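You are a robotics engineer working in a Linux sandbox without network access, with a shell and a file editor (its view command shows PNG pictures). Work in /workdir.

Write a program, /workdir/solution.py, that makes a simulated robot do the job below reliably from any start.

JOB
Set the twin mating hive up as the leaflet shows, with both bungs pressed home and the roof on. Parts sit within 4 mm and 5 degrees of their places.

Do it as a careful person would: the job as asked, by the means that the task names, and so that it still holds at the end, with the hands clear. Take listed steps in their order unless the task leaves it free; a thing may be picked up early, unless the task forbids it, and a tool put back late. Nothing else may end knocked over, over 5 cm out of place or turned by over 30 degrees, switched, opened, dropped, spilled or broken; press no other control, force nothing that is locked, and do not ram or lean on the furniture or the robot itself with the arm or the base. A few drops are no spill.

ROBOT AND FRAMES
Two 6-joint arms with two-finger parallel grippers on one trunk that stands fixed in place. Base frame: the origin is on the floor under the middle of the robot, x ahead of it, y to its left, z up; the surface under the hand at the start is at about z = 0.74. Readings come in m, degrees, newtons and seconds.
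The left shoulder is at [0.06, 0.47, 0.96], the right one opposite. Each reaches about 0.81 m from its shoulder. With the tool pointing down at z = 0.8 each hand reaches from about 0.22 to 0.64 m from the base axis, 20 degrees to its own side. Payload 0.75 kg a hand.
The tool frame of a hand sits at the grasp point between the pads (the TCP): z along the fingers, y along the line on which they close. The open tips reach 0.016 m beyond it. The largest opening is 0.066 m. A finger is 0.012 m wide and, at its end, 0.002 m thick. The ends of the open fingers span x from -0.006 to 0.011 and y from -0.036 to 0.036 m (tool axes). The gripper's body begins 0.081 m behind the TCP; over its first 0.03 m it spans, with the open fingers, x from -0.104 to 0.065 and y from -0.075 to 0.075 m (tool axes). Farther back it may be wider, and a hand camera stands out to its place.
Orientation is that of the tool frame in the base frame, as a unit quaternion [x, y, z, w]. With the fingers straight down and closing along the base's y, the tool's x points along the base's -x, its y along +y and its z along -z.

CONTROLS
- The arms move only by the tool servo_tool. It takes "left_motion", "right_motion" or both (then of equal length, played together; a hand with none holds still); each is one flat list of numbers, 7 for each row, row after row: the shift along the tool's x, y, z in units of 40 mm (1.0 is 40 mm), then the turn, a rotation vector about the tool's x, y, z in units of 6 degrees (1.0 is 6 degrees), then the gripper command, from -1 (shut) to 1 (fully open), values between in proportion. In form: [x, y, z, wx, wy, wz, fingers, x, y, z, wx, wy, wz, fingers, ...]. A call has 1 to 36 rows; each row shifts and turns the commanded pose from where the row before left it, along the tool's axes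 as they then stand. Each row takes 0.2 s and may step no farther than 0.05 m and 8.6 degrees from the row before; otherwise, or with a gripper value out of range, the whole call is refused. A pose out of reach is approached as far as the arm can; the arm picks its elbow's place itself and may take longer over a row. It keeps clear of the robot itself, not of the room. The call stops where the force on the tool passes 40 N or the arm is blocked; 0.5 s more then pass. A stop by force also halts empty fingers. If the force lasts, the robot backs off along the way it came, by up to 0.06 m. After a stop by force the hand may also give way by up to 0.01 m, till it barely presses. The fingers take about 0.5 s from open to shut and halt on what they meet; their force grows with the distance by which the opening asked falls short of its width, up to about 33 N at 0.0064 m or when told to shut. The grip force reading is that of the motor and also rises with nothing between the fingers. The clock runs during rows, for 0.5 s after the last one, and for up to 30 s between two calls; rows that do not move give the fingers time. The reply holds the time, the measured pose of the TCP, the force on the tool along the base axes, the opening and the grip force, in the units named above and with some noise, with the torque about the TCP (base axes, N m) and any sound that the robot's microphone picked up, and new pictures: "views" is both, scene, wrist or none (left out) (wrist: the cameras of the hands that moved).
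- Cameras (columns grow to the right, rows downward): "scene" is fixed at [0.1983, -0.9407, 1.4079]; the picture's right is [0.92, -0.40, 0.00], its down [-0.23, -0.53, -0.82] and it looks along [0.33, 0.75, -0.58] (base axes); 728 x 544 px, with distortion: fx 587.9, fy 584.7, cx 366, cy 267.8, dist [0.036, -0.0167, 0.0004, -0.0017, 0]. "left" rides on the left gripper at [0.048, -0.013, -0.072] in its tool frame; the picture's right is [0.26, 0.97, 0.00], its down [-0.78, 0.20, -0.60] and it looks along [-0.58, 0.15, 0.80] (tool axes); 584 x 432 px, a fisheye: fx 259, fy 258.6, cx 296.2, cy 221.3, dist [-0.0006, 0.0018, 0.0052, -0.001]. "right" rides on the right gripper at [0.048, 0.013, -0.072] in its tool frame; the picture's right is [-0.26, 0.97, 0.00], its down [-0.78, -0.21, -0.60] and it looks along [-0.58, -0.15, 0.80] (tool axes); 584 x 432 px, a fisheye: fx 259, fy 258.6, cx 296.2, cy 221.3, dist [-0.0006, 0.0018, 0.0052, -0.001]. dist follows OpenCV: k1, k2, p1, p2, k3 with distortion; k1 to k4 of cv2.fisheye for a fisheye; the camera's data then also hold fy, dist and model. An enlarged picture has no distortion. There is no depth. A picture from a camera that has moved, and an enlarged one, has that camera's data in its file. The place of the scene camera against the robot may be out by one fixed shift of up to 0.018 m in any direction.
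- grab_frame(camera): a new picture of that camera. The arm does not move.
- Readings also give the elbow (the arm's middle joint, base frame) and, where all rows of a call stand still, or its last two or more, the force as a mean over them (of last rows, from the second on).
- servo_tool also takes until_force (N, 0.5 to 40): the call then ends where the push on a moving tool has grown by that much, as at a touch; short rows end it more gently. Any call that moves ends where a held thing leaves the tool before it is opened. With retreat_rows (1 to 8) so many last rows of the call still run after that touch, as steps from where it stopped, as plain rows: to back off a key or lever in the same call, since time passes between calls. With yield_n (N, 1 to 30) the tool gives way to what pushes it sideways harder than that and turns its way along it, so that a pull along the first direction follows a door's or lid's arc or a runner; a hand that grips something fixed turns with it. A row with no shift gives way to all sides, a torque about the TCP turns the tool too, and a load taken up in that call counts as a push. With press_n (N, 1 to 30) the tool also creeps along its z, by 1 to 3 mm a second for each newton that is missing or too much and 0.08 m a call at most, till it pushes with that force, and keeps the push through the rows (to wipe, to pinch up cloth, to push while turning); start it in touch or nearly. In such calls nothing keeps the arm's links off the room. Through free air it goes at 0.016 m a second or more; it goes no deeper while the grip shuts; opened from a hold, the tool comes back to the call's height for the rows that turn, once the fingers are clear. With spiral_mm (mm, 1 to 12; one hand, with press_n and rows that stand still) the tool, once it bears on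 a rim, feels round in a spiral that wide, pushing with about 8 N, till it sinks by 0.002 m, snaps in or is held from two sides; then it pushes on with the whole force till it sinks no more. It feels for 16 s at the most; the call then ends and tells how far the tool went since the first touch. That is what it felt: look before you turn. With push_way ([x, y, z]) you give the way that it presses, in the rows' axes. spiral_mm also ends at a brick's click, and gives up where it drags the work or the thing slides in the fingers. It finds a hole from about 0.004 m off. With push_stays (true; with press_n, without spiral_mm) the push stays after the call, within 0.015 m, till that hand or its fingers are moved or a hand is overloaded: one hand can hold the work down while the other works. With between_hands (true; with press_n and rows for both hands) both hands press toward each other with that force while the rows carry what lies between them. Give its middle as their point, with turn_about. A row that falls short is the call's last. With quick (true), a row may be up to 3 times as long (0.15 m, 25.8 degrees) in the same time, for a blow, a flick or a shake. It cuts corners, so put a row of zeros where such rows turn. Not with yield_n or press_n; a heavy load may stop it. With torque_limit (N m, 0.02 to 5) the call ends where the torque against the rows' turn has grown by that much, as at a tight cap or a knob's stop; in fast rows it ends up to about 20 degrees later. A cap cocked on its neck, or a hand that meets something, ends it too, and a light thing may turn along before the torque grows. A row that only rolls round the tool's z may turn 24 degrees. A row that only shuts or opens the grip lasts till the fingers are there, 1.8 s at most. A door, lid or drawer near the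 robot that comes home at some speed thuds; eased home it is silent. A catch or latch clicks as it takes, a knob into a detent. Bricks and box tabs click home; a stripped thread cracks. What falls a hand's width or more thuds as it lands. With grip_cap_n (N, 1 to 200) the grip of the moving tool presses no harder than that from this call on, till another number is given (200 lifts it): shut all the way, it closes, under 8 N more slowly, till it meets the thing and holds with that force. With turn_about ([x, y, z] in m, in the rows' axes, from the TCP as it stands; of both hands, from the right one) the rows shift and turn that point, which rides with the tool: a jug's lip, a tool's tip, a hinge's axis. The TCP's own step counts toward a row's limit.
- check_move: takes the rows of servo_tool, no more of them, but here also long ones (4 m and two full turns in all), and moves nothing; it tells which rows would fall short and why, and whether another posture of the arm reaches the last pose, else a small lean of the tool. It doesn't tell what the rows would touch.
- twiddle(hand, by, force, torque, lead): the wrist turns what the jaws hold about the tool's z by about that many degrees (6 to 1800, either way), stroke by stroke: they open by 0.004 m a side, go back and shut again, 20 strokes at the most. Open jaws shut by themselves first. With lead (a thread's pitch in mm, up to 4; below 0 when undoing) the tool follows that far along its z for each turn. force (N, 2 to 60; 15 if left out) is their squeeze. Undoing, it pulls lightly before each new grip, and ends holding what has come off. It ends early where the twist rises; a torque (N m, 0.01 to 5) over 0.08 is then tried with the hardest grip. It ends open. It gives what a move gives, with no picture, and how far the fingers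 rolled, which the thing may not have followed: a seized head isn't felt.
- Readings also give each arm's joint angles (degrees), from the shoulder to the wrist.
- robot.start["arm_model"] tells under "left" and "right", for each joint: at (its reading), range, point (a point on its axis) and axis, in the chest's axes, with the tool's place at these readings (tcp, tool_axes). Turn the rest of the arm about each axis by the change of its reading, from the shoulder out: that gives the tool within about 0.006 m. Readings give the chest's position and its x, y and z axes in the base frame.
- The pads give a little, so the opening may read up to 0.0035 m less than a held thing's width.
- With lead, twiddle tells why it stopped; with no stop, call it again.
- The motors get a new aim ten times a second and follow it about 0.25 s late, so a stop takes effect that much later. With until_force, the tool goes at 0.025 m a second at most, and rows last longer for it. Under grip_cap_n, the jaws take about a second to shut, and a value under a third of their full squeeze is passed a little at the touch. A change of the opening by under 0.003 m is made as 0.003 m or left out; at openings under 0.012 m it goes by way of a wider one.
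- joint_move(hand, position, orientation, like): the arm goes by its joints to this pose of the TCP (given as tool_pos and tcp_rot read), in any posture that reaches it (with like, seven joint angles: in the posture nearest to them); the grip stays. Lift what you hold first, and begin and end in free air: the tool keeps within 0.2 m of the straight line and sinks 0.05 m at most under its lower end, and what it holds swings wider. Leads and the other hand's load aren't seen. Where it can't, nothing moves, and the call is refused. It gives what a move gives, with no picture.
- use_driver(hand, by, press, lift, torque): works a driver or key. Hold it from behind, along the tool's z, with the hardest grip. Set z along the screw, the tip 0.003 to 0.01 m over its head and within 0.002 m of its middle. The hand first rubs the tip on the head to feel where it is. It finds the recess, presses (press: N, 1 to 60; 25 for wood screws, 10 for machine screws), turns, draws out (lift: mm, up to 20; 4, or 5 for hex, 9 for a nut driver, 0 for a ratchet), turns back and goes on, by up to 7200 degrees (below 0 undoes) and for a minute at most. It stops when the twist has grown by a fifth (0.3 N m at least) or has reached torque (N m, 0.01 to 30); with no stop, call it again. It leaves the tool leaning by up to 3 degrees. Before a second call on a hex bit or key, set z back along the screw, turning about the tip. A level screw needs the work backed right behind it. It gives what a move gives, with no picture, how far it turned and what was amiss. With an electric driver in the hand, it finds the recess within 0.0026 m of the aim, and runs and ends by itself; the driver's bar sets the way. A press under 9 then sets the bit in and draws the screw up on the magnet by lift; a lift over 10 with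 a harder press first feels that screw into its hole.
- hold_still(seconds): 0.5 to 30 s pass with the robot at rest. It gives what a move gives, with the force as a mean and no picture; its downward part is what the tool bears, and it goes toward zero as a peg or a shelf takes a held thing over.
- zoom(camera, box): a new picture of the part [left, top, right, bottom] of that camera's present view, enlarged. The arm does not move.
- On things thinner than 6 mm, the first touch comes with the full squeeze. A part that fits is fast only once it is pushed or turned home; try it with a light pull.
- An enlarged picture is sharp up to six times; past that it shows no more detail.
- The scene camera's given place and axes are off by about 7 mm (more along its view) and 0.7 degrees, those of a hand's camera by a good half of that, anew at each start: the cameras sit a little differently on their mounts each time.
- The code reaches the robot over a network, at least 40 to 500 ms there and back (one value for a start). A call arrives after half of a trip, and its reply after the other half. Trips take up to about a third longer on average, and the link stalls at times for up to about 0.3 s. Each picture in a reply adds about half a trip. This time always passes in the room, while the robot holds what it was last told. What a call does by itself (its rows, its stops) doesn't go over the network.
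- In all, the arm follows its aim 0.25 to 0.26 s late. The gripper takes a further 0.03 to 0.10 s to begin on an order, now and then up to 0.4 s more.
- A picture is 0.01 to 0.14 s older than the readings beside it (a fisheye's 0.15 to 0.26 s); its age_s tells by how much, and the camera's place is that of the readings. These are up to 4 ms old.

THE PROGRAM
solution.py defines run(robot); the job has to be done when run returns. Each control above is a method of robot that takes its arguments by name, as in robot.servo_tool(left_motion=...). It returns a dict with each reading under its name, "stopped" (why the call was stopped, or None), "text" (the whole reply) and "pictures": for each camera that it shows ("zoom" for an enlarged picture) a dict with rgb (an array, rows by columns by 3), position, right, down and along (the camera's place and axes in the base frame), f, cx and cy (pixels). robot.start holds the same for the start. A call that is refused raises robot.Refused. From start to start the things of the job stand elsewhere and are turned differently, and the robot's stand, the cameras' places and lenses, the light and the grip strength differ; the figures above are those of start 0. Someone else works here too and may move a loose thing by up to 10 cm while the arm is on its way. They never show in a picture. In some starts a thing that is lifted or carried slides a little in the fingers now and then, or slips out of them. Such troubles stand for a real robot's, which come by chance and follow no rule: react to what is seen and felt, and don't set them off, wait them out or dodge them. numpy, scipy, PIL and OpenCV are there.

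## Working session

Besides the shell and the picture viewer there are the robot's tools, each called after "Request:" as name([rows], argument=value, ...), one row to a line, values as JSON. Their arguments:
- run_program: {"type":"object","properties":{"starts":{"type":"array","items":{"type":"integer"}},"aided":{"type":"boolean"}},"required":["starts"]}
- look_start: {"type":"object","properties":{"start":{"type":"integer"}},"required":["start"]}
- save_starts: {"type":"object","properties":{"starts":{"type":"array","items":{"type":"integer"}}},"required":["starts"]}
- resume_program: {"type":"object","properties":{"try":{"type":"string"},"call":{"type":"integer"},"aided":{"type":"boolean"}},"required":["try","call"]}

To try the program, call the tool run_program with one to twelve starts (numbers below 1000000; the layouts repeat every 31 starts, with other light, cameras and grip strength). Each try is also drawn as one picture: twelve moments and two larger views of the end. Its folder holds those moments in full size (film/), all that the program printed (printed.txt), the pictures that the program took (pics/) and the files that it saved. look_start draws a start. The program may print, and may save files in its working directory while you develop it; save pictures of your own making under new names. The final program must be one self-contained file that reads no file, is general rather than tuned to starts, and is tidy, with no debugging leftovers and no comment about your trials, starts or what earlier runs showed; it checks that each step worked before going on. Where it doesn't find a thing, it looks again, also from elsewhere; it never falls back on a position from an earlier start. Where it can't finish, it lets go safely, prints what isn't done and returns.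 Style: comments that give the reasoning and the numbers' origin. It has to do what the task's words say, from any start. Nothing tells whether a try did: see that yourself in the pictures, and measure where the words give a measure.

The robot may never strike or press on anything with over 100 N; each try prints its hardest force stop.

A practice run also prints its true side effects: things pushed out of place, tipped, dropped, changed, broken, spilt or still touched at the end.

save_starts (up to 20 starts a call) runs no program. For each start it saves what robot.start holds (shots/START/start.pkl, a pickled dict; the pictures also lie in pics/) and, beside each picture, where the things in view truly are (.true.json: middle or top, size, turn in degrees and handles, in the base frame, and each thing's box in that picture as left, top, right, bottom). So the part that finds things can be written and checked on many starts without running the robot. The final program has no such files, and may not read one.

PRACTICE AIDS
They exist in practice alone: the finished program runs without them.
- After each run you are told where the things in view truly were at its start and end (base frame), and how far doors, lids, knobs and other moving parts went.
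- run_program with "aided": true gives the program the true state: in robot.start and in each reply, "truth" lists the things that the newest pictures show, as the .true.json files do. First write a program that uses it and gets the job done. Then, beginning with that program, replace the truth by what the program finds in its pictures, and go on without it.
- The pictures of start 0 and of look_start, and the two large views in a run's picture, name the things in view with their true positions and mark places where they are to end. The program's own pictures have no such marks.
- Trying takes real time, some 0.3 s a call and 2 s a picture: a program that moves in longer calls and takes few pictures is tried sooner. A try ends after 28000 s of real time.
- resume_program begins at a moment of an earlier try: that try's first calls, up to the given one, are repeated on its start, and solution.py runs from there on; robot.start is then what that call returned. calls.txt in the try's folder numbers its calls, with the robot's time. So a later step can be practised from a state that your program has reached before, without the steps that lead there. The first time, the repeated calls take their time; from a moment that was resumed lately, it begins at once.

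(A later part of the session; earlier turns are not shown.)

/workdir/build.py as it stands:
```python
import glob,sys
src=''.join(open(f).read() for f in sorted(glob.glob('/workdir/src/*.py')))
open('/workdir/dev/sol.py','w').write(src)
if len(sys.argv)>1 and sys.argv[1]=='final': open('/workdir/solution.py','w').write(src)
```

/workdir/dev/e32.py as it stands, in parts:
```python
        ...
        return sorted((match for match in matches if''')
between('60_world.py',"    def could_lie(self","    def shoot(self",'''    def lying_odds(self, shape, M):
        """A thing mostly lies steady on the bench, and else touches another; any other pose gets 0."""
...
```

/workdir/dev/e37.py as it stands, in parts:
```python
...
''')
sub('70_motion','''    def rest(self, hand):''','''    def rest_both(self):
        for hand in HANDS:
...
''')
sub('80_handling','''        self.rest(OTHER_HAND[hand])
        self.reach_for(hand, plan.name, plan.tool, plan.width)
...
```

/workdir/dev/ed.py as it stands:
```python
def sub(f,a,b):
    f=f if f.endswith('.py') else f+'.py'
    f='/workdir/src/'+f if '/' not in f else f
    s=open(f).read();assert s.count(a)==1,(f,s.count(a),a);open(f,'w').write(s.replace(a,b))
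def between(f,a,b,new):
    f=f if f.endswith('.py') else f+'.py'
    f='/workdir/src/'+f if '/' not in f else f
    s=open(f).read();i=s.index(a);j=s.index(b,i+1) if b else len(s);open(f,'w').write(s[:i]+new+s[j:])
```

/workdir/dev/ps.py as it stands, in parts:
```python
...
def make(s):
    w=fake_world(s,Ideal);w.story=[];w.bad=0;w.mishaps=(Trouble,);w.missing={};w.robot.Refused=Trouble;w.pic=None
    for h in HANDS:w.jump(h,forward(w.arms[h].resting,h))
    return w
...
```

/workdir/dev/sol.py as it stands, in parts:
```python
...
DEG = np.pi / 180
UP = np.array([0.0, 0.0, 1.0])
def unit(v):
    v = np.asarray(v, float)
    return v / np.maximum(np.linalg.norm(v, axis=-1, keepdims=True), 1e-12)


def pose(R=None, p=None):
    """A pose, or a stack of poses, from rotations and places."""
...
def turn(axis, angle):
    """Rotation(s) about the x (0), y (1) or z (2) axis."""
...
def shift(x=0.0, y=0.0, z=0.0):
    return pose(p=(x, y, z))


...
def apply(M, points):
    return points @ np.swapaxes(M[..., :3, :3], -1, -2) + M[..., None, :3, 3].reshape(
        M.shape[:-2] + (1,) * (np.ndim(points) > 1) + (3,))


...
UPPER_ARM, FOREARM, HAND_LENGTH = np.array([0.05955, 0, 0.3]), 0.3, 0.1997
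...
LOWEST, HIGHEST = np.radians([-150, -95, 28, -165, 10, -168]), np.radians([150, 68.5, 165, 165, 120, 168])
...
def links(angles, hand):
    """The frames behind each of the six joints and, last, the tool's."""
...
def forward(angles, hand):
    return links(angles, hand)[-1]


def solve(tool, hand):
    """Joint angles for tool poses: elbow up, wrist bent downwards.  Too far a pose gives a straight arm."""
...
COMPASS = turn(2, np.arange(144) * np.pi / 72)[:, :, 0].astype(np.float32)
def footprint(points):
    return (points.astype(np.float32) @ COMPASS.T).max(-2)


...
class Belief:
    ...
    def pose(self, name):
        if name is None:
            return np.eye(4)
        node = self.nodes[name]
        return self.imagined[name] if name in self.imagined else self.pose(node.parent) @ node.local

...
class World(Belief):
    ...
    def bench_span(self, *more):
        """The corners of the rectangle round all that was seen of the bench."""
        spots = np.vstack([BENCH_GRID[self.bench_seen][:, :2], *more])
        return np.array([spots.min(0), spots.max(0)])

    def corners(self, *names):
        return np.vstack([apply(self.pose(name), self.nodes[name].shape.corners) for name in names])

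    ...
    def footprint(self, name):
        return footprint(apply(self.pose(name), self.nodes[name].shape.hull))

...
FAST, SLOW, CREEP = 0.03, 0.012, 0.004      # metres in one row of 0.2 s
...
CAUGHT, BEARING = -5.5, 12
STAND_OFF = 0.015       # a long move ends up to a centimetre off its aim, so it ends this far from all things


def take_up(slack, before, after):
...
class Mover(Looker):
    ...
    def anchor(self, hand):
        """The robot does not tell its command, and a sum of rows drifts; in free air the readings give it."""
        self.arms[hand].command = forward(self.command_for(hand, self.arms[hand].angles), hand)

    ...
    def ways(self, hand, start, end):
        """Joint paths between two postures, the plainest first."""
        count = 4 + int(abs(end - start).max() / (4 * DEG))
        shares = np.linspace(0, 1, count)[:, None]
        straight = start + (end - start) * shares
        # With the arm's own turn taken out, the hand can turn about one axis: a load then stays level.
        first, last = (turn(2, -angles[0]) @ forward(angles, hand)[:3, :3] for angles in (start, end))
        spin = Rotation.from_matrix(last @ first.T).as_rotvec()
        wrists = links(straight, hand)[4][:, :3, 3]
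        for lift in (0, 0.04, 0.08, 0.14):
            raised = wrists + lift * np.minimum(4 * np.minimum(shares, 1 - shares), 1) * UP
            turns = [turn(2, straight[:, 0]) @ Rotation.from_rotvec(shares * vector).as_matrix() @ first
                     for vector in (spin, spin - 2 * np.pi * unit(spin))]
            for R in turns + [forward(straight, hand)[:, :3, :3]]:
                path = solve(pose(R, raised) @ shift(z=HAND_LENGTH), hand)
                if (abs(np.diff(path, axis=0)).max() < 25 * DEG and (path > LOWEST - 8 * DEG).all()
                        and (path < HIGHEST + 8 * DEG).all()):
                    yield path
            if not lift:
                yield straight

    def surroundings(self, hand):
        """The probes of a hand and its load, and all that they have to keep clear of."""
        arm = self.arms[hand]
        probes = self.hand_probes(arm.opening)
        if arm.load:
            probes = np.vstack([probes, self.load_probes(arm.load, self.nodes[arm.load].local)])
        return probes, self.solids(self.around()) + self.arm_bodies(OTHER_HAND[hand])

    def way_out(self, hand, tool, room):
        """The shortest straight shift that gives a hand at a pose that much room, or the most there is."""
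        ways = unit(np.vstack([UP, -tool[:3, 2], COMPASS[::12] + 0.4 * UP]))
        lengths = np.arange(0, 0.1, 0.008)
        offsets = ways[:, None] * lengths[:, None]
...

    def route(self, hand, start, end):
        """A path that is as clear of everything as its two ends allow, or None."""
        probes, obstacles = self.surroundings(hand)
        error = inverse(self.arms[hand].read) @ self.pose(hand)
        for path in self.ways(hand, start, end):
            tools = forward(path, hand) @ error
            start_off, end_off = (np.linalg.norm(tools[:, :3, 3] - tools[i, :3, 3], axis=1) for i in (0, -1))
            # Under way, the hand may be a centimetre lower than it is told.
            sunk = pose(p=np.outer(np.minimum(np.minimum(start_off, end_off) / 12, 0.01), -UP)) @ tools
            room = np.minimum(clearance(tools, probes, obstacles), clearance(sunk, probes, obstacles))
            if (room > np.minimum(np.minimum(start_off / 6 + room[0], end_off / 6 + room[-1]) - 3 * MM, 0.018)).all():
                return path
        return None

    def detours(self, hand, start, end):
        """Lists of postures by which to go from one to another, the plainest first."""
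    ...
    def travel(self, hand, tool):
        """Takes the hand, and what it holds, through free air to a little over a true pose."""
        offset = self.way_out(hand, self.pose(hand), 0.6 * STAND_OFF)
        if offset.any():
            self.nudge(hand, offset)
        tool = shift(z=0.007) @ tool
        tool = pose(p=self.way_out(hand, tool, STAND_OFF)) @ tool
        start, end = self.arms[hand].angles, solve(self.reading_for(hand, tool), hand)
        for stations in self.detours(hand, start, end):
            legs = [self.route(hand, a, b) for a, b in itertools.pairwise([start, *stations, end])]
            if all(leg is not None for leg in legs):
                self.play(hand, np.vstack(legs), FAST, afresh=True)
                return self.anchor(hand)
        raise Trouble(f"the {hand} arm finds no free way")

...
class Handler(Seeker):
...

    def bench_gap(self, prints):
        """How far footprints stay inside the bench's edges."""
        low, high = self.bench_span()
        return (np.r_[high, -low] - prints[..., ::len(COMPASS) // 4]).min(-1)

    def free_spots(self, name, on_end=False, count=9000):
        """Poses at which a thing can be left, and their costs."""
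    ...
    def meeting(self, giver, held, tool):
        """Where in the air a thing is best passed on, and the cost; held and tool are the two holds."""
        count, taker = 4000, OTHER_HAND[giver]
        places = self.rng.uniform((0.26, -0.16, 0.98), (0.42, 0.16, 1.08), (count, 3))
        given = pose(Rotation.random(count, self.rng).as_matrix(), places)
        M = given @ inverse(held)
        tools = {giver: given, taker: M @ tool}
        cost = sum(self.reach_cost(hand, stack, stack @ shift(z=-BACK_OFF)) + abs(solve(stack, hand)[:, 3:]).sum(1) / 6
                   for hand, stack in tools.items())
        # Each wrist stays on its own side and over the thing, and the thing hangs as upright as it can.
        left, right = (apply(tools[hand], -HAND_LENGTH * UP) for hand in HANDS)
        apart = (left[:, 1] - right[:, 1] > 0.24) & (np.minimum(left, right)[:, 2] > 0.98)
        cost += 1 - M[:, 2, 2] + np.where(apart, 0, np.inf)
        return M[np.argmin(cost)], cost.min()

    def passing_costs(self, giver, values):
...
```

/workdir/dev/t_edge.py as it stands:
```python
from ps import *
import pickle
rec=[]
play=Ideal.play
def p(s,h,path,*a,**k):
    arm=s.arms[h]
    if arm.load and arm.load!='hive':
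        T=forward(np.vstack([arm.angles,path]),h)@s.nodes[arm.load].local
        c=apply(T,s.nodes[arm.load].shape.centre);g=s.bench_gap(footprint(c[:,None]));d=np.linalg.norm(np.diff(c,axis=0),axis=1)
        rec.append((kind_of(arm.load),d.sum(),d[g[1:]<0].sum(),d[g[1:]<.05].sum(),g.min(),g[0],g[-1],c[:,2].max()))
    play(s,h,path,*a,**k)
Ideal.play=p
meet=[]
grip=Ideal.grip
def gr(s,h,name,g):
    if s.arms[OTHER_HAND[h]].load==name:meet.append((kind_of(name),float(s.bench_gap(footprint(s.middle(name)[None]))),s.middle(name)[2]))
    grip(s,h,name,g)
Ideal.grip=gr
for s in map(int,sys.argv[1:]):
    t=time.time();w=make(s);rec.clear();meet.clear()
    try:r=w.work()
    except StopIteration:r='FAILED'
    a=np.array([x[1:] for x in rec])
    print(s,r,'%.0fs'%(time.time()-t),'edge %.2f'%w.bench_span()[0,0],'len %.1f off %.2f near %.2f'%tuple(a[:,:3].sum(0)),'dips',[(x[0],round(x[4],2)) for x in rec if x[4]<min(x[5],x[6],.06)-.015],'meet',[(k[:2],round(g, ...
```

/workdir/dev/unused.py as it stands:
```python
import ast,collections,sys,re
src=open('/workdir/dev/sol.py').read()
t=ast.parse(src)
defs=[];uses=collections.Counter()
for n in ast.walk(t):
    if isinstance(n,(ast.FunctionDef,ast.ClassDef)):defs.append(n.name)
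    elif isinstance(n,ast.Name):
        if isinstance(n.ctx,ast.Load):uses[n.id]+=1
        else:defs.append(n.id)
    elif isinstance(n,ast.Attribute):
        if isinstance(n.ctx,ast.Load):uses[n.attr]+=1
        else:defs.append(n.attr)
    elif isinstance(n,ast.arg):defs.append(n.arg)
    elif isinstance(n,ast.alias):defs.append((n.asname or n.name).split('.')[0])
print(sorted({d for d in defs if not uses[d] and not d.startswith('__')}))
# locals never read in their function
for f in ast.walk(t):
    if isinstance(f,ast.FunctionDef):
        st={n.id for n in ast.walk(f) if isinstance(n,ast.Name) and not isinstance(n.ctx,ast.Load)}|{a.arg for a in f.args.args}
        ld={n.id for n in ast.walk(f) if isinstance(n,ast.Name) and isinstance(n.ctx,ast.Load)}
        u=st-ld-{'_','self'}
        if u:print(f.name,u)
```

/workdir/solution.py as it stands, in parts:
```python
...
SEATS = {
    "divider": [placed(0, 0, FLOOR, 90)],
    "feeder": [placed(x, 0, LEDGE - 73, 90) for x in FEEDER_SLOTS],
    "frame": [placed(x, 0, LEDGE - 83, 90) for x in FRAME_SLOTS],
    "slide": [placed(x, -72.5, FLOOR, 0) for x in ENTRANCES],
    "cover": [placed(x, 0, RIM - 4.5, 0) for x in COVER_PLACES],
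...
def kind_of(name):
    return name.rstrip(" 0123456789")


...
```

```bash
cd /workdir/dev && ls ../shots | sort -n | tr '\n' ' '; python - <<'E'
from ed import *
sub('80_handling','''    def bench_gap(self, prints):
        """How far footprints stay inside the bench's edges."""
        low, high = self.bench_span()
        return (np.r_[high, -low] - prints[..., ::len(COMPASS) // 4]).min(-1)

''','')
sub('60_world','''    def corners(self, *names):''','''    def bench_gap(self, prints):
        """How far footprints stay inside the bench's edges."""
        low, high = self.bench_span()
        return (np.r_[high, -low] - prints[..., ::len(COMPASS) // 4]).min(-1)

    def corners(self, *names):''')
sub('70_motion','''STAND_OFF = 0.015       # a long move ends up to a centimetre off its aim, so it ends this far from all things
''','''STAND_OFF = 0.015       # a long move ends up to a centimetre off its aim, so it ends this far from all things
BOUNCE = 0.12           # a thing that falls may bounce about this far, and on the floor it is out of reach
''')
between('70_motion','''        wrists = links(straight, hand)[4][:, :3, 3]
''','''    def surroundings(self, hand):''','''        turns = [turn(2, straight[:, 0]) @ Rotation.from_rotvec(shares * vector).as_matrix() @ first
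                 for vector in (spin, spin - 2 * np.pi * unit(spin))] + [forward(straight, hand)[:, :3, :3]]
        # The wrist swings as the joints take it; with a load, the fingertips may go straight instead.
        tracks = [(links(straight, hand)[4][:, :3, 3], HAND_LENGTH)]
        if self.arms[hand].load:
            tracks.append((np.linspace(*forward(straight[[0, -1]], hand)[:, :3, 3], count), 0))
        for (track, ahead), lift in itertools.product(tracks, (0, 0.04, 0.08, 0.14)):
            raised = track + lift * np.minimum(4 * np.minimum(shares, 1 - shares), 1) * UP
            for R in turns:
                path = solve(pose(R, raised) @ shift(z=ahead), hand)
                if (abs(np.diff(path, axis=0)).max() < 25 * DEG and (path > LOWEST - 8 * DEG).all()
                        and (path < HIGHEST + 8 * DEG).all()):
                    yield path
            if ahead and not lift:
                yield straight

    def inland(self, hand, tools):
        """How far inside the bench's edges the middle of a hand's load is, at each of some poses."""
        node = self.nodes[self.arms[hand].load]
        return self.bench_gap(footprint(apply(tools @ node.local, node.shape.centre[None])))

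''')
sub('70_motion','''    def route(self, hand, start, end):
        """A path that is as clear of everything as its two ends allow, or None."""''','''    def route(self, hand, start, end, margin):
        """A path that is as clear of everything as its two ends allow and keeps a load that far inland, or None."""''')
sub('70_motion','''            tools = forward(path, hand) @ error
''','''            tools = forward(path, hand) @ error
            if margin is not None and self.inland(hand, tools).min() < margin:
                continue
''')
sub('70_motion','''        for stations in self.detours(hand, start, end):
            legs = [self.route(hand, a, b) for a, b in itertools.pairwise([start, *stations, end])]
            if all(leg is not None for leg in legs):
                self.play(hand, np.vstack(legs), FAST, afresh=True)
                return self.anchor(hand)
''','''        # If there is any such way, a load comes hardly nearer to the bench's edge than it has to at the two ends.
        margins = [None]
        if self.arms[hand].load:
            margins.insert(0, min(BOUNCE, *self.inland(hand, np.array([self.pose(hand), tool]))) - 0.03)
        for margin in margins:
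            for stations in self.detours(hand, start, end):
                legs = [self.route(hand, a, b, margin) for a, b in itertools.pairwise([start, *stations, end])]
                if all(leg is not None for leg in legs):
                    self.play(hand, np.vstack(legs), FAST, afresh=True)
                    return self.anchor(hand)
''')
sub('80_handling','''(0.26, -0.16, 0.98), (0.42, 0.16, 1.08)''','''(0.28, -0.16, 0.98), (0.48, 0.16, 1.08)''')
sub('80_handling','''        cost += 1 - M[:, 2, 2] + np.where(apart, 0, np.inf)
''','''        cost += 1 - M[:, 2, 2] + np.where(apart, 0, np.inf)
        cost += (np.maximum(BOUNCE - self.inland(giver, given), 0) / 0.05) ** 2
''')
E
cd .. && python build.py && cd dev && sed -i "s/'TR',sum/'maxlen %.2f'%a[:,0].max(),'TR',sum/" t_edge.py && (OMP_NUM_THREADS=1 timeout 300 python t_edge.py 5 13 10 > /tmp/e1 2>&1 & OMP_NUM_THREADS=1 timeout 300 python t_edge.py 2 8 11 > /tmp/e2 2>&1; wait); tail -qn5 /tmp/e1 /tmp/e2 | sed 's/np.float64//g' | cut -c1-420
```

```text
0 1 2 3 4 5 6 7 8 9 10 11 12 13 14 15 16 17 18 19 5 None 58s edge 0.27 len 11.4 off 0.00 near 0.34 dips [] meet [('sl', 0.17), ('sl', 0.15)] maxlen 0.98 TR 0
13 None 48s edge 0.22 len 10.2 off 0.00 near 0.00 dips [] meet [('fe', 0.24), ('fr', 0.11), ('sl', 0.24), ('sl', 0.19)] maxlen 0.81 TR 0
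10 None 63s edge 0.27 len 11.7 off 0.00 near 0.61 dips [('slide', (0.03))] meet [('sl', 0.15), ('sl', 0.12)] maxlen 0.99 TR 0
2 None 75s edge 0.27 len 11.0 off 0.00 near 0.23 dips [('slide', (0.02))] meet [('fe', 0.15), ('sl', 0.12), ('sl', 0.14)] maxlen 0.85 TR 0
8 None 76s edge 0.22 len 10.9 off 0.00 near 0.00 dips [] meet [('sl', 0.13), ('sl', 0.12)] maxlen 0.91 TR 0
11 None 68s edge 0.22 len 10.3 off 0.00 near 0.00 dips [] meet [('sl', 0.13)] maxlen 0.77 TR 0
```

```bash
cd /workdir/dev && (OMP_NUM_THREADS=1 timeout 280 python t_edge.py 16 18 1 3 > /tmp/e1 2>&1 & OMP_NUM_THREADS=1 timeout 280 python t_edge.py 17 19 0 4 > /tmp/e2 2>&1; wait); tail -qn5 /tmp/e1 /tmp/e2 | sed 's/np.float64//g' | cut -c1-300; python unused.py; cd ..; python build.py final; awk 'length>120' solution.py | wc -l; cp -r src bak/src_043; cp solution.py bak/final_043.py; python -c "import solution"; cd dev; N=2 python proof.py 041_start1034 041_start1035 041_start1036 041_start1037 041_start1038
```

```text
                 ~~~~~~~~~~^^^^^^^^^^^^^^^^^^
  File "/workdir/dev/sol.py", line 2581, in fetch
    self.pick_up(min(plans, key=lambda plan: plan.cost))
                 ~~~^^^^^^^^^^^^^^^^^^^^^^^^^^^^^^^^^^^
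ValueError: min() iterable argument is empty
17 None 60s edge 0.22 len 10.9 off 0.00 near 0.00 dips [] meet [('sl', 0.11), ('sl', 0.16), ('co', 0.21)] maxlen 0.76 TR 0
19 None 55s edge 0.27 len 10.3 off 0.00 near 0.04 dips [] meet [('fr', 0.16), ('sl', 0.13), ('sl', 0.14)] maxlen 0.84 TR 0
0 None 67s edge 0.22 len 11.1 off 0.00 near 0.00 dips [] meet [('sl', 0.14), ('sl', 0.14)] maxlen 1.15 TR 0
4 None 40s edge 0.22 len 9.4 off 0.00 near 0.00 dips [] meet [('sl', 0.14)] maxlen 0.81 TR 0
['_', 'run']
0
```

View /workdir/v/a.png

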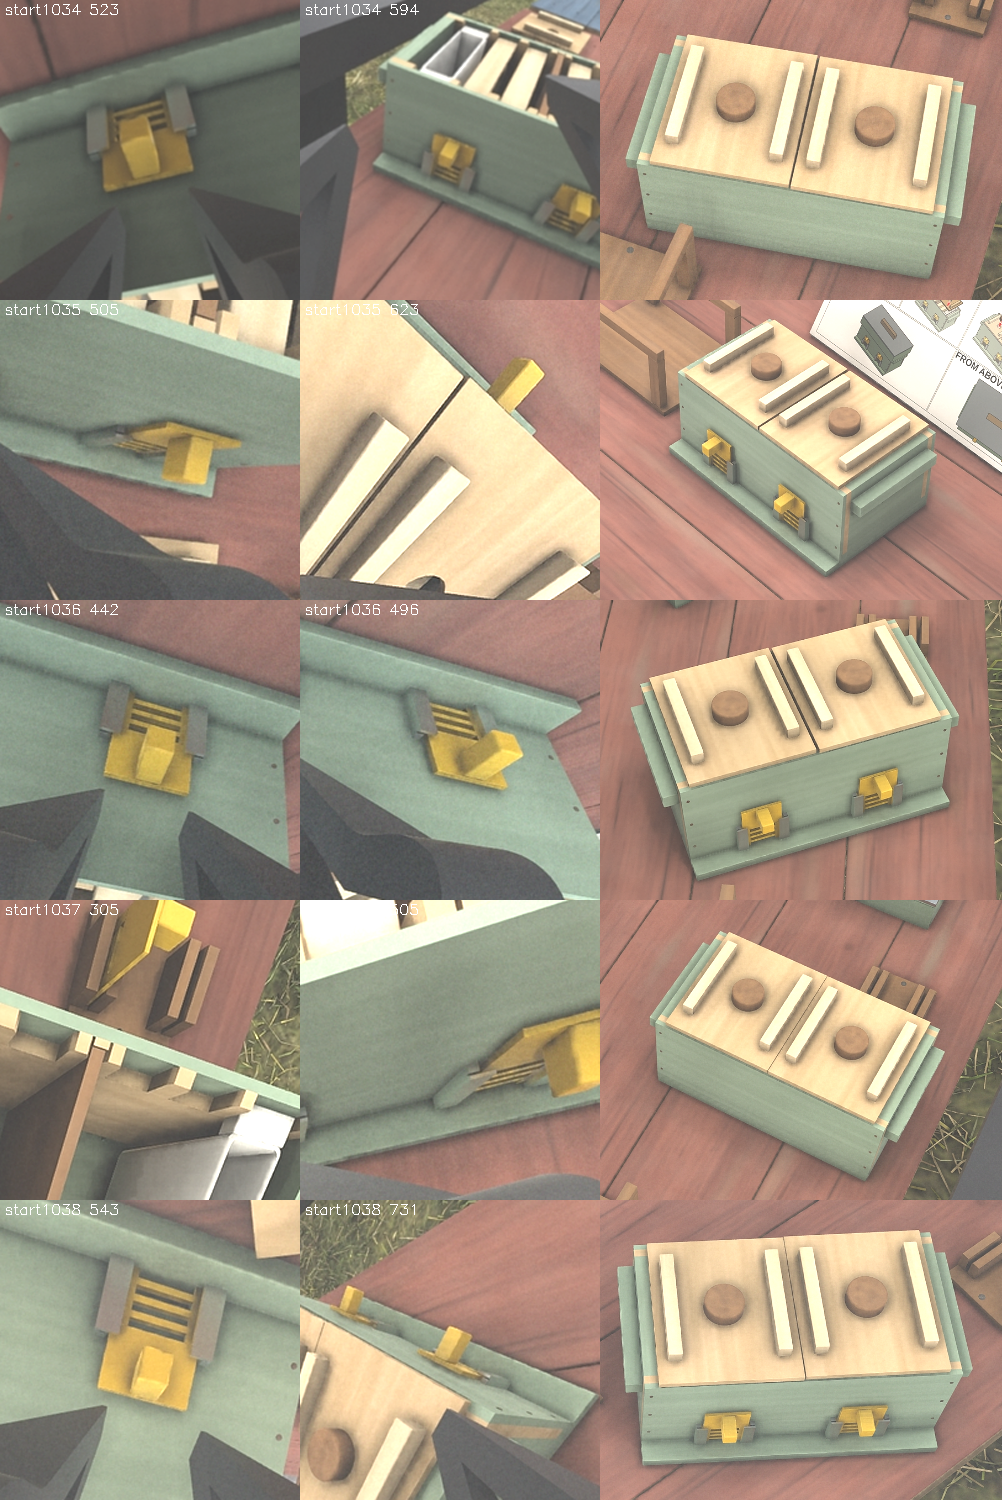

